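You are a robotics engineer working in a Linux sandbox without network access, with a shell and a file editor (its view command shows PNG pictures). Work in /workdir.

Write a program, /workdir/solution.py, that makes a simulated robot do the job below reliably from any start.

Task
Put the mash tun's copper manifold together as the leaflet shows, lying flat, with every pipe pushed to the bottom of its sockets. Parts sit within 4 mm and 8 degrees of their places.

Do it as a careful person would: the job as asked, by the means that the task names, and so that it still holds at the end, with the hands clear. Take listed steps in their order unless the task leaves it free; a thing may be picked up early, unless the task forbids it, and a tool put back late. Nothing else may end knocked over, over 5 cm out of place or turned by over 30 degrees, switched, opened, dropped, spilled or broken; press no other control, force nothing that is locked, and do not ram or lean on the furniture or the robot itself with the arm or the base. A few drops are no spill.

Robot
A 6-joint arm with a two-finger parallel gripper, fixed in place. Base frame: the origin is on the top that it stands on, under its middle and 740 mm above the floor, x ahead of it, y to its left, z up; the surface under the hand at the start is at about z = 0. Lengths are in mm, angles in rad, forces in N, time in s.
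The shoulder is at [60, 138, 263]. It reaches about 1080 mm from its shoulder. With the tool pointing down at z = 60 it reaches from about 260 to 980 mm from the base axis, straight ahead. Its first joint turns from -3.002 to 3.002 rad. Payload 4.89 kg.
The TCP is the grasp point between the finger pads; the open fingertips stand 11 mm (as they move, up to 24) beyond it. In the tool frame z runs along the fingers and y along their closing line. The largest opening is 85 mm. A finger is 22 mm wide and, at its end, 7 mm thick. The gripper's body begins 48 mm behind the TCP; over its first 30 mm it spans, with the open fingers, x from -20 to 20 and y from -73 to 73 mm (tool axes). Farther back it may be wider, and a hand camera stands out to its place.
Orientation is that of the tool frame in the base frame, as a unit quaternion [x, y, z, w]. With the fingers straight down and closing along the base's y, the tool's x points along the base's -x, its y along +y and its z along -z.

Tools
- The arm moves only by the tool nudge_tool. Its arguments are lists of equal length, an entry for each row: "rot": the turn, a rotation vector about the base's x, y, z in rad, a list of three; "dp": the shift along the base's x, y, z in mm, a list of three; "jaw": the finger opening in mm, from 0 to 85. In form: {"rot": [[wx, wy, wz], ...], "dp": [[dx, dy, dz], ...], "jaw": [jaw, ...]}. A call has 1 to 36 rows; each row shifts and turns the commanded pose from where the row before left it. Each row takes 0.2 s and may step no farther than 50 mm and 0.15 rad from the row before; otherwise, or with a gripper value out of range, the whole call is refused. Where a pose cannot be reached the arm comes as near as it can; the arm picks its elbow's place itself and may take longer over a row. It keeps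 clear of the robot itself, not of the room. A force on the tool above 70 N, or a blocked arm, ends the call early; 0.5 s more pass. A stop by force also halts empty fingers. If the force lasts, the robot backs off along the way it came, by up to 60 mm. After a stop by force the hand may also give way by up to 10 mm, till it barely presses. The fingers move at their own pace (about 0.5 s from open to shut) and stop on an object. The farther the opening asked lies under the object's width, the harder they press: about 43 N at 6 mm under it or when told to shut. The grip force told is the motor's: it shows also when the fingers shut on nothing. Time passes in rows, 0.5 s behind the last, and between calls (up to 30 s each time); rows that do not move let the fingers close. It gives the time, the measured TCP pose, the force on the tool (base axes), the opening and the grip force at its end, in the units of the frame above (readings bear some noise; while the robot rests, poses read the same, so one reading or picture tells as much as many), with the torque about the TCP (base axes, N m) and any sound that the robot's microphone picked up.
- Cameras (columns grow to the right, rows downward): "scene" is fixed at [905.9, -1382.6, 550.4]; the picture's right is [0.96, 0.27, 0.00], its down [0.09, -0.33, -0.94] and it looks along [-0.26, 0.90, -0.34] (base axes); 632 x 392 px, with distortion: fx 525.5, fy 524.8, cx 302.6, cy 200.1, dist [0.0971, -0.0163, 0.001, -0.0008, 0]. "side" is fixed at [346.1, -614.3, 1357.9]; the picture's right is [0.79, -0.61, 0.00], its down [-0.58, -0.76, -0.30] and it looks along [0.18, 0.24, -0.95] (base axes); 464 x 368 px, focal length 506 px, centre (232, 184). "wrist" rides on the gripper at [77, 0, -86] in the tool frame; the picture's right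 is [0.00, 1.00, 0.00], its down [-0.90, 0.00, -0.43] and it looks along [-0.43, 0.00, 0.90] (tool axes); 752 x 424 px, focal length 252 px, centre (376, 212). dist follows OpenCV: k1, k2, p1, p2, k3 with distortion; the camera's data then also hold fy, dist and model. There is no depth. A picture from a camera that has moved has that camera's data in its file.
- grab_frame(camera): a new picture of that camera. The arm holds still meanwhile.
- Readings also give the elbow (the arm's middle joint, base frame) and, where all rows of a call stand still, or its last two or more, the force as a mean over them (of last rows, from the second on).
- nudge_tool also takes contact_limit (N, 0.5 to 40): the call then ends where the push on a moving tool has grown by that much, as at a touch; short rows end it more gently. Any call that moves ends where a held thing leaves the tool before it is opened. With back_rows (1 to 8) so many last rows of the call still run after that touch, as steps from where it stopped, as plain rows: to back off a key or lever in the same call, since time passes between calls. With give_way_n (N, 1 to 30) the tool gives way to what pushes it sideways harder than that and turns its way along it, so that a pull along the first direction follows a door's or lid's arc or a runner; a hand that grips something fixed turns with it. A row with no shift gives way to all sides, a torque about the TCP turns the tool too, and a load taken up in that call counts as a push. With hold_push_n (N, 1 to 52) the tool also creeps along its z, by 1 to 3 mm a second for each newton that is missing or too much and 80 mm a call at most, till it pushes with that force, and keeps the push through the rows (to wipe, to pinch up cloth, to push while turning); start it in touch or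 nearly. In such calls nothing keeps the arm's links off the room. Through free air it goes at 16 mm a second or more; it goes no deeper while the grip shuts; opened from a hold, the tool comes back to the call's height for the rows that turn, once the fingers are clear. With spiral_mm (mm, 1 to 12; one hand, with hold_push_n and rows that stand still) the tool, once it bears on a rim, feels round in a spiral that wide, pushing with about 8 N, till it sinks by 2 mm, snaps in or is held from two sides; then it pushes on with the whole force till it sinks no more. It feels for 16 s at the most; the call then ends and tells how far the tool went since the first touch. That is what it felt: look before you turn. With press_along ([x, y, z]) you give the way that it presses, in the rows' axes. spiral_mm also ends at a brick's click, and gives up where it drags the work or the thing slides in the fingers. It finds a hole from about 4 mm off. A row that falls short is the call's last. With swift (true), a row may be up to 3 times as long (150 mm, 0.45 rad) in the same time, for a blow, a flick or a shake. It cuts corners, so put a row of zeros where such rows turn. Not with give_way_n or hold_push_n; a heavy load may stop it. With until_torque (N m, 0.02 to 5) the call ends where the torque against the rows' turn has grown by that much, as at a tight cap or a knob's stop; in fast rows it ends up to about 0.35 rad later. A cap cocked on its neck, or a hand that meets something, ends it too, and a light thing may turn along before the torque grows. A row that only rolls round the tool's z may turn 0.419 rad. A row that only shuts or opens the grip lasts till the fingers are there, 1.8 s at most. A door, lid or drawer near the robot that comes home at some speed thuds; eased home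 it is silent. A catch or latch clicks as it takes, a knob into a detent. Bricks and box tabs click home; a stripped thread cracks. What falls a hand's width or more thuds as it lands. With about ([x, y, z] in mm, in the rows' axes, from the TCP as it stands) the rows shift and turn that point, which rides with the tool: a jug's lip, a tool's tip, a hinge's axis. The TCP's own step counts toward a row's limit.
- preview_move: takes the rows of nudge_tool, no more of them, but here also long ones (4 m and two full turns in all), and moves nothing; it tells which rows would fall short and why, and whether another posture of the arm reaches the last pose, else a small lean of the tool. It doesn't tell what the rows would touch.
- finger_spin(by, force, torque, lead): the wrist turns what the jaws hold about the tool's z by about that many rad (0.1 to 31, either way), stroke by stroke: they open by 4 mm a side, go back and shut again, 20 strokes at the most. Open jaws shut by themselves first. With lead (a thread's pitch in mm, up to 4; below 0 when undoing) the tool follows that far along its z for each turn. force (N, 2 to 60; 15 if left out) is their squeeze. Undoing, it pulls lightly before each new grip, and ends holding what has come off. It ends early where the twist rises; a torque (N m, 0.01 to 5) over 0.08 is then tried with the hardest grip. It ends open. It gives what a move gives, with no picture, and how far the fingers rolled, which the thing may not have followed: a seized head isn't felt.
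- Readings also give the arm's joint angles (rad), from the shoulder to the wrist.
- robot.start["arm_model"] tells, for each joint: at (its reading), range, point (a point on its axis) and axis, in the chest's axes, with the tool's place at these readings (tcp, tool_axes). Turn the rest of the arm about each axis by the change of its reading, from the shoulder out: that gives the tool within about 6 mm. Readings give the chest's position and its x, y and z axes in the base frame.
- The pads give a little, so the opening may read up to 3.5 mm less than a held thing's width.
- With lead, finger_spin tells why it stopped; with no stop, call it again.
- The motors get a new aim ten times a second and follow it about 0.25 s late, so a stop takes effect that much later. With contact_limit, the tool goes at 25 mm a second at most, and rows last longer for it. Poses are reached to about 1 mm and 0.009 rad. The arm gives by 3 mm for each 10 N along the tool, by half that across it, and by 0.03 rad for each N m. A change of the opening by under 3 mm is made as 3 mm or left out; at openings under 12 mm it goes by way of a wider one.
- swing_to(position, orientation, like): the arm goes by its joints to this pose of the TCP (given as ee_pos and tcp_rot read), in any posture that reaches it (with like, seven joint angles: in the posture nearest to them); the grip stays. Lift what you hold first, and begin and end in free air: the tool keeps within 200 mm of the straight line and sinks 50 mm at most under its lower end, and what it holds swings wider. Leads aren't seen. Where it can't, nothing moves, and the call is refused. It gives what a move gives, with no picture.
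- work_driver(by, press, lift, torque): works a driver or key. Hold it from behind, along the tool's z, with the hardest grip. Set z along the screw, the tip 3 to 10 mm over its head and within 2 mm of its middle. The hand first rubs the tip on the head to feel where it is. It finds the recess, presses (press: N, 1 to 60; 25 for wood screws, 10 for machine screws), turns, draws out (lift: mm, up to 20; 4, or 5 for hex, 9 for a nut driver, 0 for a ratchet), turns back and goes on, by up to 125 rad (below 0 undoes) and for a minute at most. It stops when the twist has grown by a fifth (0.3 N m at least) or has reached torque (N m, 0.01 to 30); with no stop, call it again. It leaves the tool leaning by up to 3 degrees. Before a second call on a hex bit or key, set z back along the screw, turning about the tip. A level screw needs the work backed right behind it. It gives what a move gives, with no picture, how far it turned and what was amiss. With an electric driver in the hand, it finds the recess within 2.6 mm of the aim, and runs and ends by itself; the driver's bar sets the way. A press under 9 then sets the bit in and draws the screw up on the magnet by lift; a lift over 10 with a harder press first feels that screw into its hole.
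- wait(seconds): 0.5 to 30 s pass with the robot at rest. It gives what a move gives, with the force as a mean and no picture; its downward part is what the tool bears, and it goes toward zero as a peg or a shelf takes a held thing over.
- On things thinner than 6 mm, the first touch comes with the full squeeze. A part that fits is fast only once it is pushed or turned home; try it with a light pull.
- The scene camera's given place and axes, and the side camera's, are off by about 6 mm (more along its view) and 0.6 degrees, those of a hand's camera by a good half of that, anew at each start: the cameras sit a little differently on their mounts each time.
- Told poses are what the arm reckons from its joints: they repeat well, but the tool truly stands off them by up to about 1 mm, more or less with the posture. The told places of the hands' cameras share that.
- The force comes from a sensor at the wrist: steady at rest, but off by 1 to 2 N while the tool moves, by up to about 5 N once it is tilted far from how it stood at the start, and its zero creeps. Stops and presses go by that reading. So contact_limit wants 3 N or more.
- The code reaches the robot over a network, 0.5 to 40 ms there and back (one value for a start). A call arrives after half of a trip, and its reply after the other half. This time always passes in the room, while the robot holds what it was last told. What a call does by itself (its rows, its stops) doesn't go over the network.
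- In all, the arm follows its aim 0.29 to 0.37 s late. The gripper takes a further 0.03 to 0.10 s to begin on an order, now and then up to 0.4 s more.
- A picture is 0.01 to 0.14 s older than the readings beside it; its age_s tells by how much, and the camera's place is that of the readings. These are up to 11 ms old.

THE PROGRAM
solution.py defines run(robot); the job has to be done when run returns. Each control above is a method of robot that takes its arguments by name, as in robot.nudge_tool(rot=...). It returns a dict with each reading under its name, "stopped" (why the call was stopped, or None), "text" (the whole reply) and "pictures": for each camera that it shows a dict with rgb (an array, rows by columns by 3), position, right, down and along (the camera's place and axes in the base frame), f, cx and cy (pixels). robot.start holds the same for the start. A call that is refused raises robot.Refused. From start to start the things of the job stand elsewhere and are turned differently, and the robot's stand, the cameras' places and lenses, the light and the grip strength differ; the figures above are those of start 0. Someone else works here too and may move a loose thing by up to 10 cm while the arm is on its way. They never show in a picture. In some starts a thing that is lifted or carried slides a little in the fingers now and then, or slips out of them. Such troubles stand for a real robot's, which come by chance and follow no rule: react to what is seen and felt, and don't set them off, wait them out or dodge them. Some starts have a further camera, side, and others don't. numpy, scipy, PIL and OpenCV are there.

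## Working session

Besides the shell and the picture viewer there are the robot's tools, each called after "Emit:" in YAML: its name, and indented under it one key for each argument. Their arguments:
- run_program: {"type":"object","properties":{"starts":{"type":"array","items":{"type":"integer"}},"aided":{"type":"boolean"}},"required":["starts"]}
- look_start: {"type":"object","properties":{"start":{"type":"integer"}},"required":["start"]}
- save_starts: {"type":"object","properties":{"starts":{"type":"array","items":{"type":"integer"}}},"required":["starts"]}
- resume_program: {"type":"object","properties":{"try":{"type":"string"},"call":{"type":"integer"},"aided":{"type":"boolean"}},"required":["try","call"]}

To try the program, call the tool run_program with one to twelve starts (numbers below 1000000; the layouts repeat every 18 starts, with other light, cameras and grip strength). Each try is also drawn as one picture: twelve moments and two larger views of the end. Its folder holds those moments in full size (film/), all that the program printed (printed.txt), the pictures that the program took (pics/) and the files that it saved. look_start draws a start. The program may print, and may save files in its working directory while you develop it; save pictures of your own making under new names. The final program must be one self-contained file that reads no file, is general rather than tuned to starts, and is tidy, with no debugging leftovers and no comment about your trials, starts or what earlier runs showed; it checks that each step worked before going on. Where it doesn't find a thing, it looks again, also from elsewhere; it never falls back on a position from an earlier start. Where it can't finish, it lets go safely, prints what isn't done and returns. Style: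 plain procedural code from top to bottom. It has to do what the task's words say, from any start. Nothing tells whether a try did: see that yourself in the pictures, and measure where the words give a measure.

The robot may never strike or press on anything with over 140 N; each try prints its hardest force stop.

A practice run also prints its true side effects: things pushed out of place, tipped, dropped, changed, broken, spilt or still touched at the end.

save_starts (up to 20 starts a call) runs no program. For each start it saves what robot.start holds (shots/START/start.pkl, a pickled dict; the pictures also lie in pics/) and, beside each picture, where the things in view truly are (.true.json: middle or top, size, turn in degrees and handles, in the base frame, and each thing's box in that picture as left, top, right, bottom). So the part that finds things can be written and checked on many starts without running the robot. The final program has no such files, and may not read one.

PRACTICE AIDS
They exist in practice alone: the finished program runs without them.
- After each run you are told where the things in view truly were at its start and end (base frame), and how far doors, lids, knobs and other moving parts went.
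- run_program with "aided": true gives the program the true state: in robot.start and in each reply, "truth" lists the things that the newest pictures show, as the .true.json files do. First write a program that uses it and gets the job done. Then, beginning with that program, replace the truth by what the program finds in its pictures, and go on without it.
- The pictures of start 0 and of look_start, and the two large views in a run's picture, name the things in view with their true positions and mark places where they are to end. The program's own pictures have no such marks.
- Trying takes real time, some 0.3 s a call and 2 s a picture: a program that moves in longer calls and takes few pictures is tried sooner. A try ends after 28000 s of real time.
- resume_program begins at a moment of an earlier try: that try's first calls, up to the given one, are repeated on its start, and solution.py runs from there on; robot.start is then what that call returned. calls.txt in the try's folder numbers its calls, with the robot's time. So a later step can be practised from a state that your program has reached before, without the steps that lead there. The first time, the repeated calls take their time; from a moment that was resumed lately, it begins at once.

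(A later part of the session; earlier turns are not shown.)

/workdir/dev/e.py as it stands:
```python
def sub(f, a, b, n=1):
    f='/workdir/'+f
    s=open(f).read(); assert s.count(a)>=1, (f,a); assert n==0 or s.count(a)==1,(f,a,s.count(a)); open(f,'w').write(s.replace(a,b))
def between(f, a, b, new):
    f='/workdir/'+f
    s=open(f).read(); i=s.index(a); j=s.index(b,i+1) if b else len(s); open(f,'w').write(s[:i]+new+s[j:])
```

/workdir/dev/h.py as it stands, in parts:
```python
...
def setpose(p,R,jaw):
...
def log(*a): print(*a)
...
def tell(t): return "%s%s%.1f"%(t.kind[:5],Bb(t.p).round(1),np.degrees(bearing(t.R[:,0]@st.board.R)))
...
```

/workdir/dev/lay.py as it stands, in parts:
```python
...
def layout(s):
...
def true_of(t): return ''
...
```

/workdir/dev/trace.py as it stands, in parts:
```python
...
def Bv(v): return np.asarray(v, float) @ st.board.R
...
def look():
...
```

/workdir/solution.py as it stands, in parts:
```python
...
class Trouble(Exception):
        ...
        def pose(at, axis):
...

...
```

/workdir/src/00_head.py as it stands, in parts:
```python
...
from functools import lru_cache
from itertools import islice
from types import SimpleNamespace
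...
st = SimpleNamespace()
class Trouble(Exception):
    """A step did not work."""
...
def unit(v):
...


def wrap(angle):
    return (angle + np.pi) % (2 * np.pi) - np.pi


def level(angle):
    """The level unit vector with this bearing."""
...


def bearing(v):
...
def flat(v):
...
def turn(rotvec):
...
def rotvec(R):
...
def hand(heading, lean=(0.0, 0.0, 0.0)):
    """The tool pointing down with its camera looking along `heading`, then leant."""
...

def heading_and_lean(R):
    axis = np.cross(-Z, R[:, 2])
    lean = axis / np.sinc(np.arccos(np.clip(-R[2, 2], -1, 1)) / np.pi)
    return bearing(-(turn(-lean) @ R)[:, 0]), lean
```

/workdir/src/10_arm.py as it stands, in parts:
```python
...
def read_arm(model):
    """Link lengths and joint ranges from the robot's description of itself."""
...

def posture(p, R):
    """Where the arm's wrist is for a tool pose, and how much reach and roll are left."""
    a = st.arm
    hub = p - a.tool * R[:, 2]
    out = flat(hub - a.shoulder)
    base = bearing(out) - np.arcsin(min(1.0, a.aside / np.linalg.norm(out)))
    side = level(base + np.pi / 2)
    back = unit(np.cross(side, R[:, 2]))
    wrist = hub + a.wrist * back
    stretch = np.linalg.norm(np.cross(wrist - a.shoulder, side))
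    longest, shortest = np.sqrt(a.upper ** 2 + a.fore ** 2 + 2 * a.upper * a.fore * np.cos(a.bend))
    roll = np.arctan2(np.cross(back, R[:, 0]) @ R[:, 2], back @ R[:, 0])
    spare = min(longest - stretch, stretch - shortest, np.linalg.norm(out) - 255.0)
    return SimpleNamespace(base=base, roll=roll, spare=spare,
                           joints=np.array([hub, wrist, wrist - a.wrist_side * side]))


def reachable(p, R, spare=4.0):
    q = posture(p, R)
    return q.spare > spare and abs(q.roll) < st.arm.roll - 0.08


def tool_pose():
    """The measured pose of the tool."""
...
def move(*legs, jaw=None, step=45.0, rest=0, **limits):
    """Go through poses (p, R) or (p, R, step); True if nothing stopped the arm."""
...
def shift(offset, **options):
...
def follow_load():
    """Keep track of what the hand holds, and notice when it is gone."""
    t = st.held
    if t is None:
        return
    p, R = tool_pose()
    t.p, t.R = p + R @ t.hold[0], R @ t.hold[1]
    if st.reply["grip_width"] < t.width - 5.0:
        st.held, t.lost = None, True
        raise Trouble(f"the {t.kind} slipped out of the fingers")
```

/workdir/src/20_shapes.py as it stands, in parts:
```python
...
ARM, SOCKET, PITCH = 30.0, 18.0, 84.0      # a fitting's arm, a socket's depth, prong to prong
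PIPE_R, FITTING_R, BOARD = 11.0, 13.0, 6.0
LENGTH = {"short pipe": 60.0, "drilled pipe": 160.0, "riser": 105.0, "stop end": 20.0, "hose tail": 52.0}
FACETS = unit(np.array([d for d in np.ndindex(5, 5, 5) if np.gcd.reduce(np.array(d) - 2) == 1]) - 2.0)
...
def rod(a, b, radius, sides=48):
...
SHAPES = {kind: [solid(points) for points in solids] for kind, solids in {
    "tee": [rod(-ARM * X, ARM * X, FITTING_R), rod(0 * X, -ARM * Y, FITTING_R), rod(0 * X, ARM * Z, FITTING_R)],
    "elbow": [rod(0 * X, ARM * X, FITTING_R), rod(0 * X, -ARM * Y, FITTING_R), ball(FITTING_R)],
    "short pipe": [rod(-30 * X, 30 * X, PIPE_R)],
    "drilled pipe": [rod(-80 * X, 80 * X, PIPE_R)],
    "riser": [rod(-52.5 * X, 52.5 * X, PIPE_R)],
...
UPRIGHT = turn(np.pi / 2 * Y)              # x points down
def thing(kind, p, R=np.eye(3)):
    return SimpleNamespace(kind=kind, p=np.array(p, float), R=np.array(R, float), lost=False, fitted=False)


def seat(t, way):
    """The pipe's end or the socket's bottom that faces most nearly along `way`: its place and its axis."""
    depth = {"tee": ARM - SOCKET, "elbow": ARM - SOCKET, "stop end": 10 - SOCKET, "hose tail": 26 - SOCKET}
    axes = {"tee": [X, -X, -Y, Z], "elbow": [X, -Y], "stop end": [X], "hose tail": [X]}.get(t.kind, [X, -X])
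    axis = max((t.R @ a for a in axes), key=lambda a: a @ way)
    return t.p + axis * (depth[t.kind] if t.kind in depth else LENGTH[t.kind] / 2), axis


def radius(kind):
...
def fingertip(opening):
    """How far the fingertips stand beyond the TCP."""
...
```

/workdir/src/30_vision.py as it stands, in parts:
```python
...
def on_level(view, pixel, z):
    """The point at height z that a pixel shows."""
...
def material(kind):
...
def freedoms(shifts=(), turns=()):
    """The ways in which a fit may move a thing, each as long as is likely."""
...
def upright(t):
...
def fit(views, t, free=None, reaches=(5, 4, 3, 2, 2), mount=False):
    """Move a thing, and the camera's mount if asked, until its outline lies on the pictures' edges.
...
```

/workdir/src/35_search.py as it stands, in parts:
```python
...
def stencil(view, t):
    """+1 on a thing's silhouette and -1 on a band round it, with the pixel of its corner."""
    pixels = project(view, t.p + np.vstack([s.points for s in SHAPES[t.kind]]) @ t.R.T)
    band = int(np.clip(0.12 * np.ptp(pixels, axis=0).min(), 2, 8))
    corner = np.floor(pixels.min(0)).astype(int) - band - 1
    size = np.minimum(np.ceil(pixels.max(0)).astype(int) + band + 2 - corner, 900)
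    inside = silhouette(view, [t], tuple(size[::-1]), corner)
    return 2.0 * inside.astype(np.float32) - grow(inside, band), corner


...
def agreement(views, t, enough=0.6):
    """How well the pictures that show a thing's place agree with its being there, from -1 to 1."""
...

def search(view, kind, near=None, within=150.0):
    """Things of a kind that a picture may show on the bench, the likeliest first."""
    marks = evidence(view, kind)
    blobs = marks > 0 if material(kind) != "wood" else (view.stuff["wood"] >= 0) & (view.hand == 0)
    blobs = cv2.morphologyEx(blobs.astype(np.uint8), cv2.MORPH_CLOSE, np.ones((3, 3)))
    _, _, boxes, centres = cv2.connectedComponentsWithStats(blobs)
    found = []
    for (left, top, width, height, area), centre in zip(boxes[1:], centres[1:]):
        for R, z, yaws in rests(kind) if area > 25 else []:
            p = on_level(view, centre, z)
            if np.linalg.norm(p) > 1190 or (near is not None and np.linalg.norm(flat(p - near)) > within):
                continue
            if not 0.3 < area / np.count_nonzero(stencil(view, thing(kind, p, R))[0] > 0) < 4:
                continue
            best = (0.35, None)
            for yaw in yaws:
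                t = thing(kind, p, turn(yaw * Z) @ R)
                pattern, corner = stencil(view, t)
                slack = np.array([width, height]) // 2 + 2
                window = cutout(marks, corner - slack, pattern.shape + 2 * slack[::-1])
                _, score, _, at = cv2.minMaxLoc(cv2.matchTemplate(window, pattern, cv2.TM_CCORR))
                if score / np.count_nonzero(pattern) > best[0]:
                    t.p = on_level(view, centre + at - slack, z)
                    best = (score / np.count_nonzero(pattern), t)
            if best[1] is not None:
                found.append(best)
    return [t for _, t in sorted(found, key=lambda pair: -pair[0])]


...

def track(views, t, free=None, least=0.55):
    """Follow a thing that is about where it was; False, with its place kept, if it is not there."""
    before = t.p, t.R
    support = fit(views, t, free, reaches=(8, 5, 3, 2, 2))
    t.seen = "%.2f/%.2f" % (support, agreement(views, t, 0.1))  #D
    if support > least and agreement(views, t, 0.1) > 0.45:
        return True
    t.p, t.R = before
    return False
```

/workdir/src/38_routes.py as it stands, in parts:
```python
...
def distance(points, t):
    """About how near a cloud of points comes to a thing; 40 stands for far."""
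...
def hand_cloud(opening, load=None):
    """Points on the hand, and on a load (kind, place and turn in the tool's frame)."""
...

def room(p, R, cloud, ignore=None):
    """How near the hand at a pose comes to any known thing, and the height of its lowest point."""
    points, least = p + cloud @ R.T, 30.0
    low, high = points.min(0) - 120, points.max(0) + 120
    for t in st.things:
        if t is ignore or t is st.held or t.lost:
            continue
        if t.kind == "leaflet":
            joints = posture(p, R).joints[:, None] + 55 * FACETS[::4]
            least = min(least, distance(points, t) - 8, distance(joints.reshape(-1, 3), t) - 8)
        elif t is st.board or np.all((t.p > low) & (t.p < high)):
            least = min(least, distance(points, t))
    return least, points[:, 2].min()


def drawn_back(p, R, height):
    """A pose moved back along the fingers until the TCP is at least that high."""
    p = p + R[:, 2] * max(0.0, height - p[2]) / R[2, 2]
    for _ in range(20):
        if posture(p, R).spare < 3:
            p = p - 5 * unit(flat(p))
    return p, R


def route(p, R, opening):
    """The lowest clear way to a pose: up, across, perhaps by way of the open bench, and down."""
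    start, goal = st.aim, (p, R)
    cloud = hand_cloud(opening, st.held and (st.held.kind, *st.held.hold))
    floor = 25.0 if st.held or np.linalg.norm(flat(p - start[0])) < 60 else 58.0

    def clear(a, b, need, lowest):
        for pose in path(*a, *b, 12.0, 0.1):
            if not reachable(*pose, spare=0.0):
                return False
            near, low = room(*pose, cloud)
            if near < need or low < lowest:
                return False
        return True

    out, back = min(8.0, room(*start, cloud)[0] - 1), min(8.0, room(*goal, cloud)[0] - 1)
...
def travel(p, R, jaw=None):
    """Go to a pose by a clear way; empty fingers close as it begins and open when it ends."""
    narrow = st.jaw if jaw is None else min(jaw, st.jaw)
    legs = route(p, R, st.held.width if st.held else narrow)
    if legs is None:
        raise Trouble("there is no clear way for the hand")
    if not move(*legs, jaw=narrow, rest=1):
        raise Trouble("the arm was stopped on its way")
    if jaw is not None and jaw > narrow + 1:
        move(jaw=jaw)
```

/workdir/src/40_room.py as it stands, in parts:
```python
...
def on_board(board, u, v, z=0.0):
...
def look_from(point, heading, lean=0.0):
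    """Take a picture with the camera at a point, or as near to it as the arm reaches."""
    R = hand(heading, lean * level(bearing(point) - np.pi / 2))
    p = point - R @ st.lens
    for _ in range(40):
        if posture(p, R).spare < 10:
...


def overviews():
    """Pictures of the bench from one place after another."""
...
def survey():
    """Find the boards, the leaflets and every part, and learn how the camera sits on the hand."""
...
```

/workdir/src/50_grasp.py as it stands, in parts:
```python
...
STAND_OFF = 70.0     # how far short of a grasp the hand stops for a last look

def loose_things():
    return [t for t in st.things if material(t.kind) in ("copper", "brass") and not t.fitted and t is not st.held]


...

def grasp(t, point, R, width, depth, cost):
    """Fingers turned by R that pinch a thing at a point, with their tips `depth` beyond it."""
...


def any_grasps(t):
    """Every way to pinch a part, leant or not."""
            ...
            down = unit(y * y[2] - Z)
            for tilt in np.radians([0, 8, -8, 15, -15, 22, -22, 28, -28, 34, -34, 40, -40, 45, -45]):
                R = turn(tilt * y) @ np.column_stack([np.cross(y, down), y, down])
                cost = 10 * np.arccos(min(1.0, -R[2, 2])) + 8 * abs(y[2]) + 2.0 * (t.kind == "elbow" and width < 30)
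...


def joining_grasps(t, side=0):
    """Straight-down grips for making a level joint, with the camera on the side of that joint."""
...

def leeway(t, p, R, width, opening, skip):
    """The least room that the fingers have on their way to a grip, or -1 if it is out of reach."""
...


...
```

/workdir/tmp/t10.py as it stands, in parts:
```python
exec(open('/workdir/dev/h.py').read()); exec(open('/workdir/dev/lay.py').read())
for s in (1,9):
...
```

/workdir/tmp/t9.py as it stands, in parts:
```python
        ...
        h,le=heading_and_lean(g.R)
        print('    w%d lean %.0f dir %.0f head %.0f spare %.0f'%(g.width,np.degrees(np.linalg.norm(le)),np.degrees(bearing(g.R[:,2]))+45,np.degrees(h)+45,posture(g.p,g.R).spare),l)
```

View /workdir/tmp/a.png

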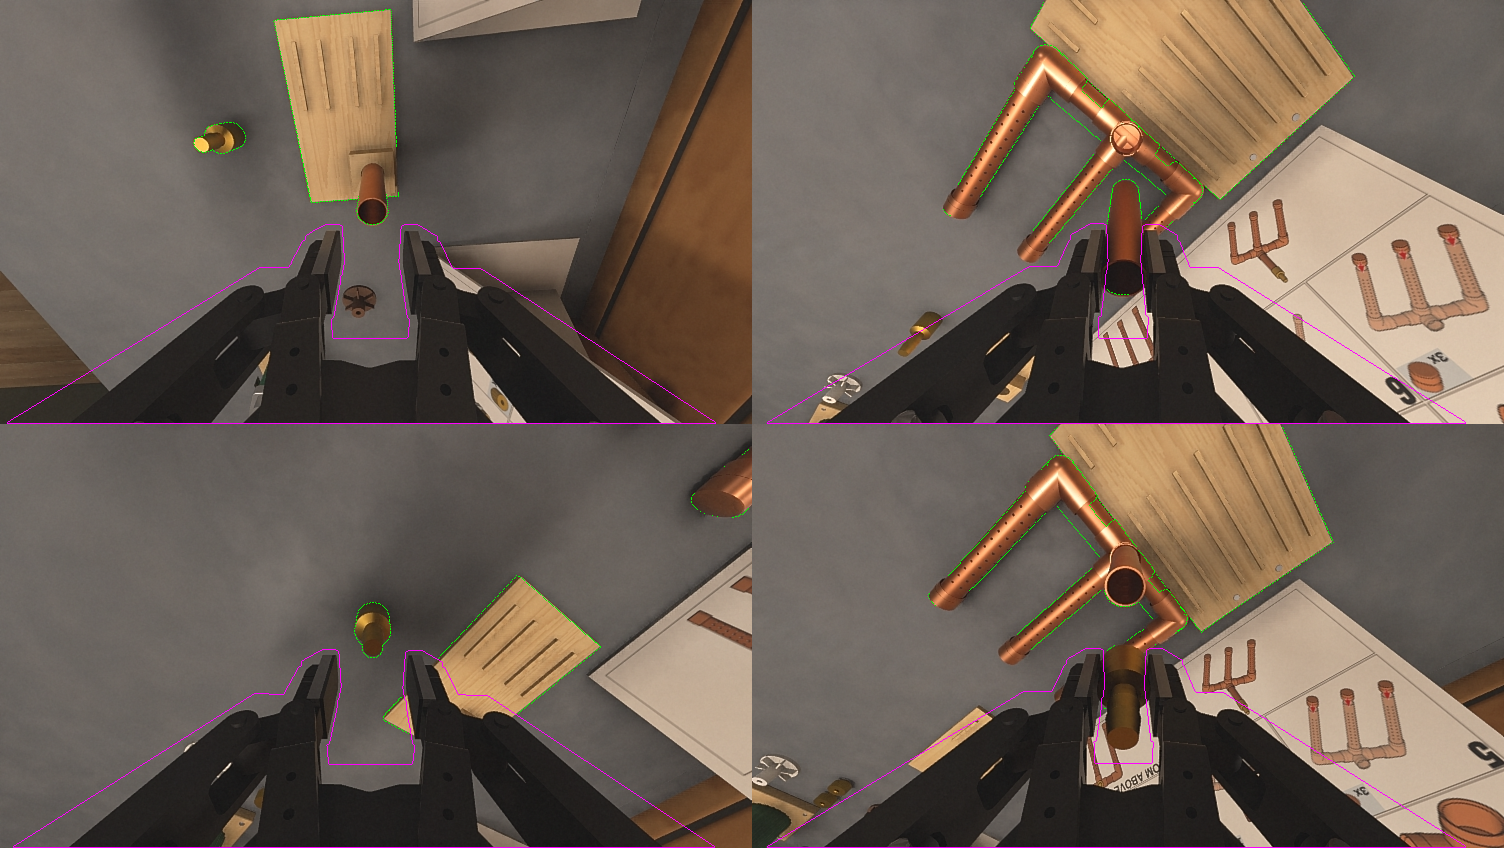

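```bash
cd /workdir && cp -r src tmp/src_v1 && python3 - <<'E'
exec(open('/workdir/dev/e.py').read())
# ---- arm: forearm points
f='src/10_arm.py'
between(f,'def posture','def reachable','''def posture(p, R):
    """Where the arm's wrist and forearm are for a tool pose, and how much reach and roll are left."""
    a = st.arm
    hub = p - a.tool * R[:, 2]
    out = flat(hub - a.shoulder)
    base = bearing(out) - np.arcsin(min(1.0, a.aside / np.linalg.norm(out)))
    side = level(base + np.pi / 2)
    back = unit(cross(side, R[:, 2]))
    wrist = hub + a.wrist * back
    inward = a.shoulder + a.aside * side - wrist
    stretch = np.linalg.norm(inward)
    longest, shortest = np.sqrt(a.upper ** 2 + a.fore ** 2 + 2 * a.upper * a.fore * np.cos(a.bend))
    along = min(1.0, (a.fore ** 2 + stretch ** 2 - a.upper ** 2) / (2 * a.fore * stretch))
    forearm = (along * inward + np.sqrt(max(0.0, 1 - along ** 2)) * cross(side, inward)) / stretch
    return SimpleNamespace(
        base=base, roll=np.arctan2(cross(back, R[:, 0]) @ R[:, 2], back @ R[:, 0]),
        spare=min(longest - stretch, stretch - shortest, np.linalg.norm(out) - 255.0),
        joints=np.array([hub, wrist] + [wrist - a.wrist_side * side + d * forearm for d in (0, 70, 140, 210)]))


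''')
sub('src/00_head.py','''def wrap(angle):''','''def cross(a, b):
    return np.array([a[1] * b[2] - a[2] * b[1], a[2] * b[0] - a[0] * b[2], a[0] * b[1] - a[1] * b[0]])


def wrap(angle):''')
sub('src/00_head.py','import islice','import islice, product')
sub('src/00_head.py','''def heading_and_lean''','''def tilt(towards, angle):
    """The turn that swings something that points down this far towards a bearing."""
    return angle * level(towards - np.pi / 2)


def heading_and_lean''')
sub(f,'''    if st.reply["grip_width"] < t.width - 5.0:
''','''    if st.reply["grip_width"] < t.width - 5.0:
        log("SLIP", tell(t), "after %.1f s" % (st.reply["time"] - t.since), st.reply["stopped"])  #D
''')
f='src/20_shapes.py'
sub(f,'''def seat(t, way):''','''def corners(t):
    return t.p + np.vstack([s.points for s in SHAPES[t.kind]]) @ t.R.T


def seat(t, way):''')
sub(f,'lost=False, fitted=False)','lost=False, fitted=False, tried=[])')
sub('src/35_search.py','t.p + np.vstack([s.points for s in SHAPES[t.kind]]) @ t.R.T','corners(t)')
f='src/35_search.py'
sub(f,'''def search(view, kind, near=None, within=150.0):
    """Things of a kind that a picture may show on the bench, the likeliest first."""''','''def search(view, kind, near=None, within=150.0, raised=0.0):
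    """Things of a kind that a picture may show on the bench, or that far above it, the likeliest first."""''')
sub(f,'p = on_level(view, centre, z)','p = on_level(view, centre, z + raised)')
sub(f,'centre + at - slack, z)','centre + at - slack, z + raised)')
sub(f,'''def track(views, t, free=None, least=0.55):''','''def track(views, t, free=None, reach=8):''')
sub(f,'reaches=(8, 5, 3, 2, 2))','reaches=(reach, 5, 3, 2, 2))')
sub(f,'support > least and','support > 0.5 and')
f='src/38_routes.py'
between(f,'def room','def drawn_back','''def room(p, R, cloud, ignore=()):
    """How near the hand at a pose, or its arm, comes to any known thing, and the hand's lowest height."""
    points, least = p + cloud @ R.T, 30.0
    arm = (posture(p, R).joints[:, None] + 55 * FACETS[::3]).reshape(-1, 3)
    low, high = points.min(0) - 120, points.max(0) + 120
    for t in st.things:
        if t.lost or t is st.held or any(t is s for s in ignore):
            continue
        if t.kind == "leaflet":
            least = min(least, distance(points, t) - 8, distance(arm, t) - 8)
        elif t is st.board or np.all((t.p > low) & (t.p < high)):
            least = min(least, distance(points, t))
        if t.p[2] > 40:
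            least = min(least, distance(arm, t))
    return least, points[:, 2].min()


''')
sub(f,'''else 58.0
''','''else 58.0
    if p[2] > 200 and any(t.lost for t in st.things):
        floor = 125.0 - 85.0 * (st.held is not None)
''')
sub(f,'''    narrow = st.jaw if jaw is None else min(jaw, st.jaw)
''','''    jaw = st.jaw if jaw is None or st.held else jaw
    narrow = min(jaw, st.jaw)
''')
sub(f,'if jaw is not None and jaw > narrow + 1:','if jaw > narrow + 1:')
f='src/40_room.py'
sub(f,'lean * level(bearing(point) - np.pi / 2)','tilt(bearing(point), lean)')
sub(f,'''    p, R = tool_pose()
    move((flat(p)''','''    st.things, st.mount, (p, R) = [], np.zeros(6), st.aim
    move((flat(p)''')
E
cat > src/45_lost.py <<'E'
# ---------------------------------------------------------------- parts that have moved

def loose_things():
    return [t for t in st.things if material(t.kind) in ("copper", "brass") and not t.fitted and t is not st.held]


def glance():
    """Take a picture, and note the loose parts that it shows to be gone."""
    view = look()
    for t in loose_things():
        t.lost = t.lost or agreement([view], t) < -0.15
    return view


def close_views(p):
    """Two pictures of a place from near by, from either side if the arm gets there."""
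    out, views = bearing(p), []
    lean = 0.45 if np.linalg.norm(p) > 900 else 0.0
    for aside in ((-70, -150), (70, 0)):
        for height, across in product((210, 280, 350), aside):
            point = flat(p) - (40 + height * lean) * level(out) + across * level(out + np.pi / 2) + height * Z
            try:
                views.append(look_from(point, out, lean))
                break
            except Trouble:
                continue
    return views


def lying_as(views, kind, near):
    """How a part lies that may have come down on the bench, on a board or across other parts."""
    best = (0.55, None)
    for view, raised in product(views, (0.0, 8.0, 22.0)):
        for t in search(view, kind, near, 70.0, raised)[:2]:
            tips = [] if upright(t) else [0.3 * Z, 0.12 * t.R[:, 1]] + [0.12 * t.R[:, 0]] * (kind not in LENGTH)
            free = freedoms([10 * X, 10 * Y, 6 * Z], tips) if raised else None
            score = 0.5 * fit(views, t, free, (9, 6, 4, 3, 2, 2)) + 0.5 * agreement(views, t, 0.4) - 0.04 * (raised > 0)
            if score > best[0] and corners(t)[:, 2].min() > -3:
                best = (score, t)
                t.score = score  #D
    return best[1]


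def find_again(t):
    """Look for a part that is not where it was: from here, round its old place, then all over the bench."""
    def pictures():
        yield look()
        for aside in (0, -160, 160):
            try:
                yield look_from(flat(t.p) - 90 * unit(flat(t.p)) + aside * cross(Z, unit(flat(t.p))) + 340 * Z, bearing(t.p))
            except Trouble:
                continue
        yield from overviews()

    last, ruled_out = t.p, []
    for view in pictures():
        hints = search(view, t.kind, last, 200.0, 5.0)[:2] + search(view, t.kind)[:1]
        for hint in hints:
            far = np.linalg.norm(hint.p - last) > 200
            if any(np.linalg.norm(hint.p - p) < 40 for p in ruled_out) or (far and agreement([view], hint) < 0.7):
                continue
            found = lying_as(close_views(hint.p), t.kind, hint.p)
            if found is not None:
                turned = t.kind == "stop end" and not upright(found) and found.R[:, 0] @ t.R[:, 0] < 0
                t.p, t.R, t.lost = found.p, found.R @ turn(np.pi * Z * turned), False
                log("found again", tell(t), "z/pitch %.1f %.0f score %.2f" % (t.p[2], np.degrees(np.arcsin(np.clip(t.R[2, 0], -1, 1))), found.score), true_of(t))  #D
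                return
            log("ruled out", tell(hint))  #D
            ruled_out.append(hint.p)
    raise Trouble(f"the {t.kind} is not to be seen")


def find_lost():
    for t in loose_things():
        if t.lost:
            find_again(t)


E
python3 - <<'E'
exec(open('/workdir/dev/e.py').read())
f='src/50_grasp.py'
between(f,'def loose_things','def grasp(','')
sub(f,'''            for tilt in np.radians([0, 8, -8, 15, -15, 22, -22, 28, -28, 34, -34, 40, -40, 45, -45]):
                R = turn(tilt * y) @ np.column_stack([np.cross(y, down), y, down])''','''            for lean in np.radians([0, 8, -8, 15, -15, 22, -22, 28, -28, 34, -34, 40, -40, 45, -45]):
                R = turn(lean * y) @ np.column_stack([cross(y, down), y, down])''')
between(f,'def leeway',None,'''def upright_grasps(t):
    return any_grasps(t) if upright(t) else []


def leeway(t, p, R, width, opening, ignore):
    """The least room that the fingers have on their way to a grip, or -1 if it is out of reach."""
    if not all(reachable(q, R, spare=3.0) for q in (p, p + 12 * Z, p - STAND_OFF * R[:, 2])):
        return -1.0
    cloud = hand_cloud(opening)
    least = (p + hand_cloud(width) @ R.T)[:, 2].min() * 1.5 - 1.5
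    for back in (0, 10, 22, 40, STAND_OFF):
        q = p - back * R[:, 2]
        if least < 1 or distance(q + cloud @ R.T, t) < 2:
            return -1.0
        least = min(least, room(q, R, cloud, ignore)[0])
    return least


def goal_for(t, p, R, width, goals, heading=None):
    """The goal at which a hand that holds a part from this pose has room, looking nearest to `heading`."""
    poses = [(goal, goal.p + goal.R @ t.R.T @ (p - t.p), goal.R @ t.R.T @ R) for goal in goals]
    poses = [pose for pose in poses if pose[2][2, 2] < -0.6]
    if heading is not None:
        poses.sort(key=lambda pose: abs(wrap(heading_and_lean(pose[2])[0] - heading)))
    return next((goal for goal, p, R in poses if leeway(goal, p, R, width, width + 7, [t]) >= 1), None)


def choose(t, grasps, goals=(), heading=None, without=()):
    """The best grasp with room for the hand, both here and at one of the goals."""
    best = None
    grasps = [g for g in grasps if reachable(g.p, g.R, spare=3.0)]
    for g in grasps:
        g.cost += 0.6 * np.linalg.norm(rotvec(g.R @ st.aim[1].T)) + 0.15 * max(0.0, 15 - posture(g.p, g.R).spare)
        g.cost += 4.0 * sum(np.linalg.norm(g.p - p) < 15 and np.trace(g.R.T @ R) > 2.9 for p, R in t.tried)
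    for g in sorted(grasps, key=lambda g: g.cost):
        if best is not None and g.cost >= best.cost:
            break
        offers = [(leeway(t, g.p, g.R, g.width, g.width + play, [t, *without]), play) for play in (11, 7)]
        offers = [(0.5 * (11 - play) + 2 * max(0.0, 5 - margin), play) for margin, play in offers if margin >= 1]
        if not offers:
            continue
        g.cost, g.opening = g.cost + min(offers)[0], g.width + min(offers)[1]
        if best is None or g.cost < best.cost:
            g.goal = goal_for(t, g.p, g.R, g.width, goals, heading)
            if g.goal is not None or not goals:
                best = g
    return best


def squeeze(t, width, point):
    """Close the fingers on a part; True if they hold something of its width."""
    move(jaw=width - 9)
    if not -3.5 < st.reply["grip_width"] - width < 2.0:
        return False
    p, R = tool_pose()
    t.p = t.p - R[:, 1] * (R[:, 1] @ (t.p + t.R @ point - p))
    t.hold, t.width, st.held = (R.T @ (t.p - p), R.T @ t.R), st.reply["grip_width"], t
    t.since = st.reply["time"]  #D
    return True


def release(play=7):
    t, st.held = st.held, None
    move(jaw=t.width + play)


def back_off(far=45.0):
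    shift(-far * st.aim[1][:, 2], step=20.0)


def pick(t, grasps, goals=(), heading=None):
    """Take a part off the bench after a last look; None if the hand has no room for these grasps."""
    fresh = False
    for _ in range(12):
        find_lost()
        g = choose(t, grasps(t), goals, heading)
        if g is None:
            return None
        above = g.p - STAND_OFF * g.R[:, 2]
        if not fresh or np.linalg.norm(above - st.aim[0]) > 12 or np.linalg.norm(rotvec(g.R @ st.aim[1].T)) > 0.2:
            try:
                travel(above, g.R, jaw=g.opening)
            except Trouble:
                t.tried.append((g.p, g.R))
                continue
            fresh = track([glance()], t)
            t.lost = not fresh
            log("see", tell(t), t.seen, true_of(t), "lean %.0f cost %.1f" % (np.degrees(np.arccos(min(1, -g.R[2, 2]))), g.cost))  #D
            continue
        move((g.p - 32 * g.R[:, 2], g.R), jaw=g.opening, step=20.0, contact_limit=12)
        move((g.p, g.R), contact_limit=8)
        short = np.linalg.norm(g.p - tool_pose()[0])
        if st.reply["stopped"]:
            back_off(2.0)
        if short < 4 and squeeze(t, g.width, g.point):
            shift(Z * (28 if t.kind == "riser" else 14), step=10.0)
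            return g
        log("missed", short, st.reply["grip_width"])  #D
        t.tried.append((g.p, g.R))
        move(jaw=g.opening)
        back_off()
        fresh = False
    raise Trouble(f"the {t.kind} could not be picked up")


def holding(p, R):
    """The tool's pose that puts the load at this pose."""
    tool = R @ st.held.hold[1].T
    return p - tool @ st.held.hold[0], tool


def regard_load(view, free=None):
    """See how the load sits in the fingers, in case it has slid."""
    t, (p, R) = st.held, tool_pose()
    if free is None:
        free = freedoms([3 * R[:, 0], 0.4 * R[:, 1], 2 * R[:, 2]], [0.08 * R[:, 1], 0.004 * R[:, 0]])
    seen = thing(t.kind, t.p, t.R)
    t.lost = True
    support = fit([view], seen, free, (10, 6, 3, 2, 2))
    t.lost = False
    log("  hold", support, R.T @ (seen.p - p) - t.hold[0], np.degrees(rotvec(R.T @ seen.R @ t.hold[1].T)))  #D
    if support > 0.5:
        t.p, t.R, t.hold = seen.p, seen.R, (R.T @ (seen.p - p), R.T @ seen.R)


def lower(goal, press):
    """Lower the load onto the bench at a pose, aiming `press` too deep, and let go of it."""
    t = st.held
    p, R = holding(goal.p, goal.R)
    move((p + 8 * Z, R), contact_limit=8)
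    move((p - press * Z, R), contact_limit=4)
    t.p, t.R = flat(t.p) + goal.p[2] * Z, turn(Z * rotvec(t.R @ goal.R.T)[2]) @ goal.R
    release()


def set_down(goal):
    """Carry the load to a pose on the bench and leave it there."""
    p, R = holding(goal.p, goal.R)
    travel(p + 18 * Z, R)
    regard_load(glance())
    lower(goal, 2.5)
    back_off()


def free_places(t):
    """Poses on the open bench, out of the way of the work, from which a part is easy to take."""
    R, z = (UPRIGHT, LENGTH[t.kind] / 2) if t.kind in ("riser", "hose tail") else (np.eye(3), radius(t.kind))
    others = [s.p for s in loose_things() if s is not t]
    spots = [on_board(st.board, u, v, z) for v in (-235, -300) for u in range(200, 461, 52)]
    spots = [p for p in spots if 430 < np.linalg.norm(p) < 850 and all(np.linalg.norm(p - q) > 95 for q in others)]
    spots.sort(key=lambda p: np.linalg.norm(p - t.p) + np.linalg.norm(p - st.board.p) * (1.5 - 2 * (z > 40)))
    yaws = np.radians(range(0, 360, 20) if z > 20 else (-135, -105, -165, -75, -195))
    return [thing(t.kind, p, turn(Z * (bearing(p) + yaw)) @ R) for p in spots[:2] for yaw in yaws]


def let_go():
    """Put down what the hand holds, on the open bench or else where it is, and draw the hand back."""
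    t = st.held
    try:
        goal = t and goal_for(t, *tool_pose(), t.width, free_places(t), bearing(st.board.R[:, 0]))
        if goal:
            return set_down(goal)
    except Trouble as trouble:
        print(trouble)
    if st.held:
        st.held, t.lost = None, True
        move((flat(st.aim[0]) + 15 * Z, st.aim[1]), contact_limit=4)
    move(jaw=st.reply["grip_width"] + 8)
    if st.aim[0][2] < 200:
        back_off()


def rake_stroke(t):
    """Poses of the hand that bring the foot of the riser down behind a part and draw it forward."""
    middle, near = flat(corners(t).mean(0)), [s for s in st.things if s is not t and s is not st.held]
    cloud = hand_cloud(st.held.width, (st.held.kind, *st.held.hold))
    best = (3.0, None)
    for swerve in np.radians([0, 15, -15, 30, -30, 45, -45, 60, -60, 75, -75]):
        pull = turn(swerve * Z) @ unit(-middle)
        if any(distance(corners(t) + far * pull, s) < min(12, distance(corners(t), s) - 1) for s in near for far in (25, 55)):
            continue
        for aslant, lean in product(np.radians([0, 15, -15, 30, -30, 45, -45]), np.radians([15, 25, 33, 40])):
            slant = turn(tilt(bearing(-pull) + aslant, lean)) @ UPRIGHT
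            foot = middle + (3.5 + PIPE_R * np.sin(lean)) * Z
            shaft = np.linspace(*(rod(-50 * X, 0 * X, PIPE_R, 16) @ slant.T), 12).reshape(-1, 3)
            while distance(foot + shaft, t) < 6:
                foot = foot - 2 * pull
            for spin in np.radians(range(0, 360, 30)):
                p, R = holding(foot - 52.5 * slant[:, 0], slant @ turn(spin * X))
                poses = [(p + 35 * Z, R), (p, R), (p + 25 * pull, R), (p + 50 * pull, R)]
                if R[2, 2] < -0.6 and all(reachable(*pose) for pose in poses):
                    score = min(14, *(room(*pose, cloud, [t])[0] for pose in poses)) - 3 * lean - 2 * abs(aslant)
                    if score > best[0]:
                        best = (score, poses)
        if best[1] is not None:
            log("stroke", np.degrees(swerve), best[0], B(best[1][1][0]))  #D
            return best[1]
    raise Trouble(f"the {t.kind} is out of reach")


def rake(t):
    """Draw a part that the fingers cannot get at towards the robot, with the riser for a rake."""
    riser = next((s for s in loose_things() if s.kind == "riser" and s is not t), None)
    if riser is None:
        raise Trouble(f"the hand has no room to take the {t.kind}")
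    fetch(riser, upright_grasps, free_places(riser))
    for _ in range(6):
        above, behind, _, drawn = rake_stroke(t)
        travel(*above)
        if move(behind, contact_limit=5):
            move(drawn, contact_limit=8)
        shift(35 * Z + 4 * unit(behind[0] - drawn[0]), step=15.0)
        t.p, t.lost = t.p + 0.8 * flat(st.aim[0] - behind[0]), True
        find_lost()
        g = choose(t, any_grasps(t), free_places(t))
        if g is not None and g.cost < 16:
            break
    let_go()


def put_aside(t, make_way=True):
    """Move a part to the open bench, clearing a neighbour away or raking it out if it has to be."""
    for _ in range(3):
        g = pick(t, any_grasps, free_places(t), bearing(st.board.R[:, 0]) if upright(t) else None)
        if g is not None:
            return set_down(g.goal)
        if not make_way:
            break
        near = [s for s in loose_things() if s is not t and np.linalg.norm(flat(s.p - t.p)) < 220]
        blocker = next((s for s in near if choose(t, any_grasps(t), free_places(t), without=[s])), None)
        if blocker is None:
            rake(t)
        else:
            put_aside(blocker, make_way=False)
    raise Trouble(f"the hand has no room to take the {t.kind}")


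def fetch(t, grasps, goals=(), heading=None):
    """Take a part with one of these grasps, moving it to the open bench first if it has to be."""
    for _ in range(3):
        g = pick(t, grasps, goals, heading)
        if g is not None:
            return g
        put_aside(t)
    raise Trouble(f"the {t.kind} cannot be taken the way it is needed")


''')
E
cat > src/60_join.py <<'E'
# ---------------------------------------------------------------- joints

EDGE = 75 + np.sqrt(FITTING_R ** 2 - (FITTING_R - BOARD) ** 2)     # a fitting's axis against the board
SITE = (EDGE + 7, -38.0)                                           # where the tee is put down
BOTTOM = ARM - SOCKET                                              # a fitting's middle to its sockets' bottoms


def across_board(p):
    return (p - st.board.p) @ st.board.R[:, 0]


def gap_to(t, base, way):
    """How far a part is from the bottom of its joint."""
    return (seat(t, -way)[0] - seat(base, way)[0]) @ way


def check_base(view, base):
    """Measure the part that is to be built on."""
    free = None
    if base.kind == "riser":
        free = freedoms([1.5 * X, 1.5 * Y])
    elif base.kind.endswith("pipe"):
        free = freedoms([3 * X, 3 * Y], [0.03 * Z])
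    if not track([view], base, free):
        raise Trouble(f"the {base.kind} is not where it was")
    log("base", tell(base), base.seen, true_of(base))  #D


def take_level(t, g, base, way):
    """Lay the load on the bench in front of its joint and grip it anew, level and at a known height."""
    U, mouth = st.board.R[:, 0], t.R.T @ seat(t, st.aim[1][:, 0])[1]

    def waiting_place():
        goal = thing(t.kind, np.zeros(3), turn(Z * (bearing(-way) - bearing(mouth))))
        p = seat(base, way)[0] + way * (SOCKET + 14) + U * 10 * (way @ U < 0.5)
        goal.p = flat(p - seat(goal, -way)[0]) + radius(t.kind) * Z
        return goal

    p, R = holding(waiting_place().p, waiting_place().R)
    travel(p + 16 * Z, R)
    view = glance()
    regard_load(view)
    check_base(view, base)
    lower(waiting_place(), -0.5)
    depth = (6.5 if way @ U > 0.5 else 5.0) - 0.5 * (radius(t.kind) == PIPE_R)
    move((grasp(t, g.point, hand(bearing(way)), g.width, depth, 0).p, hand(bearing(way))))
    if not squeeze(t, g.width, g.point):
        t.lost = True
        raise Trouble(f"the {t.kind} could not be gripped again")


def seat_at(t, p, way, height):
    """The tool's pose, at a height, that puts the level load's seat at p, facing against `way`."""
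    own, facing = seat(t, -way)
    now, R = tool_pose()
    spin = turn(Z * wrap(bearing(-way) - bearing(facing)))
    return flat(p + spin @ (now - own)) + height * Z, hand(heading_and_lean(spin @ R)[0])


def slide_home(t, base, way, height):
    """Make a joint in the back, where nothing takes the push: watch that the tee is not just shoved along."""
    tee = base if base.kind == "tee" else base.joined_to
    bottom, axis = seat(base, way)
    length = LENGTH.get(base.kind, 0.0)
    for at, line, left in ((bottom + axis * (SOCKET - 7), axis, SOCKET - 7),
                           (bottom - axis * length + way * (length - 2.5), way, 0.0)):
        move(seat_at(t, at, line, height), contact_limit=7)
        before = tee.p
        tee.p = tee.p + way * min(0.0, gap_to(t, base, way))
        track([look()], tee)
        for s in st.things:
            if s.fitted and s is not tee:
                s.p = s.p + way * (way @ (tee.p - before))
        log("  push gap", gap_to(t, base, way), "F", Bv(st.reply["contact_force"]), tell(tee), tee.seen, true_of(tee), true_of(t))  #D
        if gap_to(t, base, way) > left + 2.4:
            return False
    return True


def press_home(t, base, way, height):
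    """Make a joint in a prong: push until its fitting is against the board and the joint has no more give."""
    fitting = base.joined_to if t.kind == "stop end" else base
    bottom, axis = seat(base, way)
    home = fitting.p + way * (EDGE - across_board(fitting.p) + BOTTOM + LENGTH.get(base.kind, 0.0))
    if move(seat_at(t, bottom + axis * (SOCKET - 7), axis, height), contact_limit=7):
        move(seat_at(t, home - 1.2 * way, way, height), contact_limit=7)
    left = (seat(t, -way)[0] - home) @ way
    log("  pressed", left, "F", Bv(st.reply["contact_force"]), true_of(fitting), true_of(t))  #D
    moved = way * (EDGE - across_board(fitting.p))
    if left < 2 or st.reply["stopped"]:
        for s in [fitting] + [base] * (base is not fitting):
            s.p = s.p + moved
    return left < 2


def lay_pipes():
    """Take the pipes that have a fitting at both ends to lie between these."""
    for t in st.things:
        if t.fitted and t.kind in ("elbow", "stop end"):
            pipe = t.joined_to
            a, b = seat(pipe.joined_to, t.way)[0], seat(t, -t.way)[0]
            pipe.p, pipe.R = flat(a + b) / 2 + 12.6 * Z, turn(Z * bearing(b - a))


def push_on(t, base, way):
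    """Join a part, lying flat, to the socket or pipe end of `base` that faces along `way`."""
    U, V = st.board.R[:, 0], st.board.R[:, 1]
    g = fetch(t, lambda t: joining_grasps(t, way @ V))
    is_pipe = t.kind.endswith("pipe")
    for attempt in range(3 if t.kind == "stop end" else 6):
        take_level(t, g, base, way)
        height = tool_pose()[0][2] + (1.8 + (0, 0.4, -0.4)[attempt % 3] if is_pipe else -0.2)
        move(seat_at(t, seat(base, way)[0] + way * (SOCKET + 14), way, height))
        view, R = look(), tool_pose()[1]
        regard_load(view, freedoms([3 * flat(R[:, 0]), 0.7 * flat(R[:, 1])], [0.01 * Z]))
        check_base(view, base)
        bottom, axis = seat(base, way)
        move(seat_at(t, bottom + axis * (SOCKET + 7), axis, height))
        move(seat_at(t, bottom + axis * (SOCKET + 1.5), axis, height))
        if (press_home if way @ U > 0.5 else slide_home)(t, base, way, height):
            break
        shift(way * max(5.0, SOCKET + 12 - gap_to(t, base, way)), step=8.0)
    else:
        if t.kind == "stop end":                 # one that was dropped may face the other way
            t.hold = t.hold[0], t.hold[1] @ turn(np.pi * Z)
            follow_load()
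        raise Trouble(f"the {t.kind} will not go onto the {base.kind}")
    release(5)
    t.fitted, t.joined_to, t.way = True, base, way
    t.p = flat(t.p) + Z * (PIPE_R + 0.8 if is_pipe else FITTING_R)
    lay_pipes()
    back_off()


def stand_on(t, base):
    """Lower an upright part into the socket, or over the pipe end, at the top of `base`."""
    rise, beside, heading = (52.5, 40, -0.8) if t.kind == "riser" else (26 - SOCKET, 55, -1.1)
    goals = [thing(t.kind, seat(base, Z)[0] + rise * Z, turn(Z * a) @ UPRIGHT) for a in np.radians(range(0, 360, 15))]
    R = fetch(t, upright_grasps, goals, bearing(st.board.R[:, 0]) + heading).goal.R
    for probe in np.array([[0, 0, 0], [0, 0, 0], [2, 0, 0], [-2, 0, 0], [0, 2, 0], [0, -2, 0]]):
        p, tool = holding(seat(base, Z)[0] + (rise + SOCKET + 12) * Z, R)
        ahead = level(heading_and_lean(tool)[0])
        travel(p + beside * ahead, tool)
        view = look()
        regard_load(view)
        check_base(view, base)
        home = seat(base, Z)[0] + rise * Z
        mouth = home + SOCKET * Z + turn(Z * bearing(ahead)) @ probe
        if not move(holding(mouth + 12 * Z, R), holding(mouth + 4 * Z, R), step=15.0):
            raise Trouble("the arm was stopped on its way")
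        if move(holding(mouth - 7 * Z, R), contact_limit=5):
            move(holding(home - 6 * Z, R), contact_limit=6)
        gap = gap_to(t, base, Z)
        log("  lowered gap", gap, "F", Bv(st.reply["contact_force"]), tell(t))  #D
        if st.reply["stopped"] and gap < 5:
            break
        shift(Z * (SOCKET + 12 - gap), step=10.0)
    else:
        raise Trouble(f"the {t.kind} will not go onto the {base.kind}")
    release(9)
    t.fitted, t.joined_to, t.way, t.p, t.R = True, base, Z, flat(t.p) + home[2] * Z, R
    back_off(55)


E
cat > src/70_job.py <<'E'
# ---------------------------------------------------------------- the job

# The leaflet's steps: the part, the step whose part takes it, and the way there in the board's axes.
STEPS = [("tee", None, None),
         ("short pipe", 0, -Y), ("short pipe", 0, Y), ("elbow", 1, -Y), ("elbow", 2, Y),
         ("drilled pipe", 0, X), ("drilled pipe", 3, X), ("drilled pipe", 4, X),
         ("stop end", 5, X), ("stop end", 6, X), ("stop end", 7, X),
         ("riser", 0, Z), ("hose tail", 11, Z)]


def next_part(kind):
    """The handiest loose part of a kind, once the other loose parts are out of the way of the work."""
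    find_lost()
    site = on_board(st.board, *SITE)
    t = min((s for s in loose_things() if s.kind == kind), key=lambda s: np.linalg.norm(s.p - site))
    far, front = (175, -235) if kind in ("tee", "short pipe", "elbow") else (325, -185)
    for s in loose_things():
        u, v, _ = ((corners(s) - st.board.p) @ st.board.R).T
        if s is not t and np.any((u > 72) & (u < far - 20) & (v > front + 20) & (v < 130)):
            put_aside(s)
    return t


def place_tee(t):
    goal = thing("tee", on_board(st.board, *SITE, FITTING_R), st.board.R @ turn(np.pi / 2 * Z))
    for _ in range(4):
        set_down(fetch(t, any_grasps, [goal]).goal)
        back_off(STAND_OFF - 45)
        t.lost = not track([glance()], t)
        log("tee", tell(t), t.seen, true_of(t))  #D
        if not t.lost and np.linalg.norm(t.p - goal.p) < 2 and abs(rotvec(t.R @ goal.R.T)[2]) < 0.03:
            t.fitted = True
            return
    raise Trouble("the tee does not stay where it is put")


def look_over():
    """Measure what is built; a part that has gone from it is loose again, with all that it carried."""
    along = bearing(st.board.R[:, 0])
    views = [look_from(on_board(st.board, u, v, 290), along + heading) for u, v, heading in ((190, 0, -np.pi / 2), (110, -70, 0))]
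    for k, (kind, parent, _) in enumerate(STEPS):
        t = st.built[k]
        if t is None:
            continue
        if upright(t):
            track(views, t, freedoms([3 * X, 3 * Y, 3 * Z], [0.02 * X, 0.02 * Y]))
        elif not kind.endswith("pipe") or not any(s is not None and STEPS[n][1] == k for n, s in enumerate(st.built)):
            track(views, t, freedoms([4 * X, 4 * Y], [0.04 * Z]), reach=10)
    lay_pipes()
    for k, (kind, parent, _) in enumerate(STEPS):
        t = st.built[k]
        if t is not None:
            t.lost = agreement(views, t, 0.2) < 0.0
            if t.lost or (parent is not None and st.built[parent] is None):
                t.fitted, st.built[k] = False, None
    log("over", *["%s %s %s\n" % (tell(t), getattr(t, "seen", ""), true_of(t)) for t in st.built if t and not t.kind.endswith("pipe")])  #D


def deviations():
    """How far each fitting is from its place, in the board's axes."""
    tee, found = st.built[0], []
    places = {0: tee.p + st.board.R[:, 0] * (EDGE - across_board(tee.p))}
    for k, (kind, parent, way) in enumerate(STEPS):
        t = st.built[k]
        if k and t is not None:
            base, way = st.built[parent], st.board.R @ way
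            places[k] = places[parent] + way * ((t.p - base.p) @ way - gap_to(t, base, way))
            if not kind.endswith("pipe"):
                found.append((t, (t.p - places[k]) @ st.board.R))
    return found


def poke(t, push):
    """Push a fitting along the bench with the side of the fingertips."""
    way = unit(push)
    touch = flat(t.p) + way * (((corners(t) - t.p) @ way).min() - 11) + Z * (7.5 + fingertip(12))
    for R in (hand(bearing(way)), hand(bearing(-way))):
        if all(reachable(p, R) and room(p, R, hand_cloud(12), [t])[0] > 0.5 for p in (touch - 5 * way, touch + push)):
            travel(touch - 5 * way + 30 * Z, R, jaw=12)
            if move((touch - 5 * way, R), contact_limit=5):
                move((touch + push, R), contact_limit=7)
                t.p = t.p + push
            shift(-4 * way)
            return back_off()


def true_up():
    """Close up and straighten whatever has crept."""
    for _ in range(4):
        look_over()
        if None in st.built[:11]:
            raise Trouble("a part has come out of the manifold")
        pushes = []
        for t, (u, v, _) in deviations():
            if t.kind == "elbow" and v * (t.way @ st.board.R[:, 1]) > 2:
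                pushes.append((t, -(abs(v) + 0.7) * t.way))
            if t.kind == "stop end":
                pushes += [(t, -(u + 0.7) * t.way)] * bool(u > 2) + [(t, -v * st.board.R[:, 1])] * bool(abs(v) > 2)
        log("deviations", *[d for _, d in deviations()], len(pushes))  #D
        if not pushes:
            return
        for t, push in pushes:
            poke(t, push)
    look_over()


def build():
    """Take the steps that are still open."""
    for k, (kind, parent, way) in enumerate(STEPS):
        if st.built[k] is not None:
            continue
        if kind == "riser":
            true_up()
        t = next_part(kind)
        if parent is None:
            place_tee(t)
        elif way[2]:
            stand_on(t, st.built[parent])
        else:
            push_on(t, st.built[parent], st.board.R @ way)
        st.built[k] = t
    true_up()
    if None in st.built:
        raise Trouble("a part has come out of the manifold")


def run(robot):
    st.robot, st.reply, st.jaw = robot, robot.start, 85.0
    st.held, st.board, st.things, st.built = None, None, [], [None] * len(STEPS)
    read_arm(robot.start["arm_model"])
    st.aim = p, R = tool_pose()
    st.lens = (np.array(robot.start["pictures"]["wrist"]["position"]) - p) @ R
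    surveyed, setbacks = False, []
    while len(setbacks) < 20 and setbacks[-5:].count(st.built.count(None)) < 5:
        try:
            if not surveyed:
                survey()
                surveyed = True
            elif st.built[0] is not None:
                look_over()
            build()
            break
        except (Trouble, robot.Refused) as trouble:
            print("Setback:", trouble)
            setbacks.append(st.built.count(None))
            let_go()
    missing = [kind for (kind, _, _), t in zip(STEPS, st.built) if t is None]
    astray = [] if missing else [t.kind for t, off in deviations() if np.linalg.norm(off) > 4]
    if missing or astray:
        print("Not done. Not fitted:", ", ".join(missing) or "none", "- out of place:", ", ".join(astray) or "none")
    else:
        print("The manifold is together.")
E
cat > tmp/t7.py <<'E'
exec(open('/workdir/dev/h.py').read()); exec(open('/workdir/dev/lay.py').read())
B=Bb
def report(name,g,t0):
    if g is None: print('   ',name,'NONE','%.1fs'%(time.time()-t0)); return
    h,l=heading_and_lean(g.R)
    r=route(g.p-STAND_OFF*g.R[:,2],g.R,g.opening)
    print('   ',name,'cost %.1f lean %.0f head %.0f w%d o%d spare %.0f'%(g.cost,np.degrees(np.linalg.norm(l)),np.degrees(h)+45,g.width,g.opening,posture(g.p,g.R).spare),'route',r and len(r),'%.1fs'%(time.time()-t0))
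for s in map(int,sys.argv[1].split(',')):
    layout(s); print(s)
    riser=[r for r in st.things if r.kind=='riser'][0]
    for t in st.things:
        if t.kind=='short pipe': t.lost=True
    t=max([t for t in st.things if t.kind=='elbow'],key=lambda t:np.linalg.norm(t.p))
    t0=time.time(); g=choose(t,any_grasps(t),free_places(t)); report(tell(t),g,t0)
    if g: continue
    t0=time.time(); riser.lost=True; g=choose(t,any_grasps(t),free_places(t)); report('  w/o riser',g,t0); riser.lost=False
    if g: continue
    t0=time.time(); g=choose(riser,upright_grasps(riser),free_places(riser)); report('  riser',g,t0)
    riser.hold=(g.R.T@(riser.p-g.p),g.R.T@riser.R); riser.width=22; st.held=riser; setpose(g.p+28*Z,g.R,22)
    for k in range(4):
        t0=time.time(); P=rake_stroke(t); h,l=heading_and_lean(P[0][1]); r=route(*P[0],22)
        print('     lean %.0f dir %.0f head %.0f spare %.0f'%(np.degrees(np.linalg.norm(l)),np.degrees(bearing(P[0][1][:,2]))+45,np.degrees(h)+45,posture(*P[1]).spare),'route',r and len(r),'%.1fs'%(time.time()-t0))
        t.p=t.p+0.8*(P[3][0]-P[1][0]); t0=time.time(); g=choose(t,any_grasps(t),free_places(t)); report(tell(t),g,t0)
        if g and g.cost<16: break
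E
python3 tmp/t7.py 1,9,17,5,16,4,11,7,10,15
```

```text
1
    elbow[485.6 219.5  13. ]19.0 NONE 0.1s
      w/o riser NONE 0.1s
      riser cost 2.8 lean 15 head 35 w22 o33 spare 17 route 1 0.2s
stroke 45.0 7.312357624584622 [496.35 201.52  88.52]
     lean 43 dir 69 head -0 spare 5 route 3 0.3s
    elbow[475.9 180.7  13. ]19.0 NONE 0.1sTraceback (most recent call last):
  File "/workdir/tmp/t7.py", line 21, in <module>
    t0=time.time(); P=rake_stroke(t); h,l=heading_and_lean(P[0][1]); r=route(*P[0],22)
                      ~~~~~~~~~~~^^^
  File "/workdir/src/50_grasp.py", line 252, in rake_stroke
    raise Trouble(f"the {t.kind} is out of reach")
Trouble: the elbow is out of reach
```

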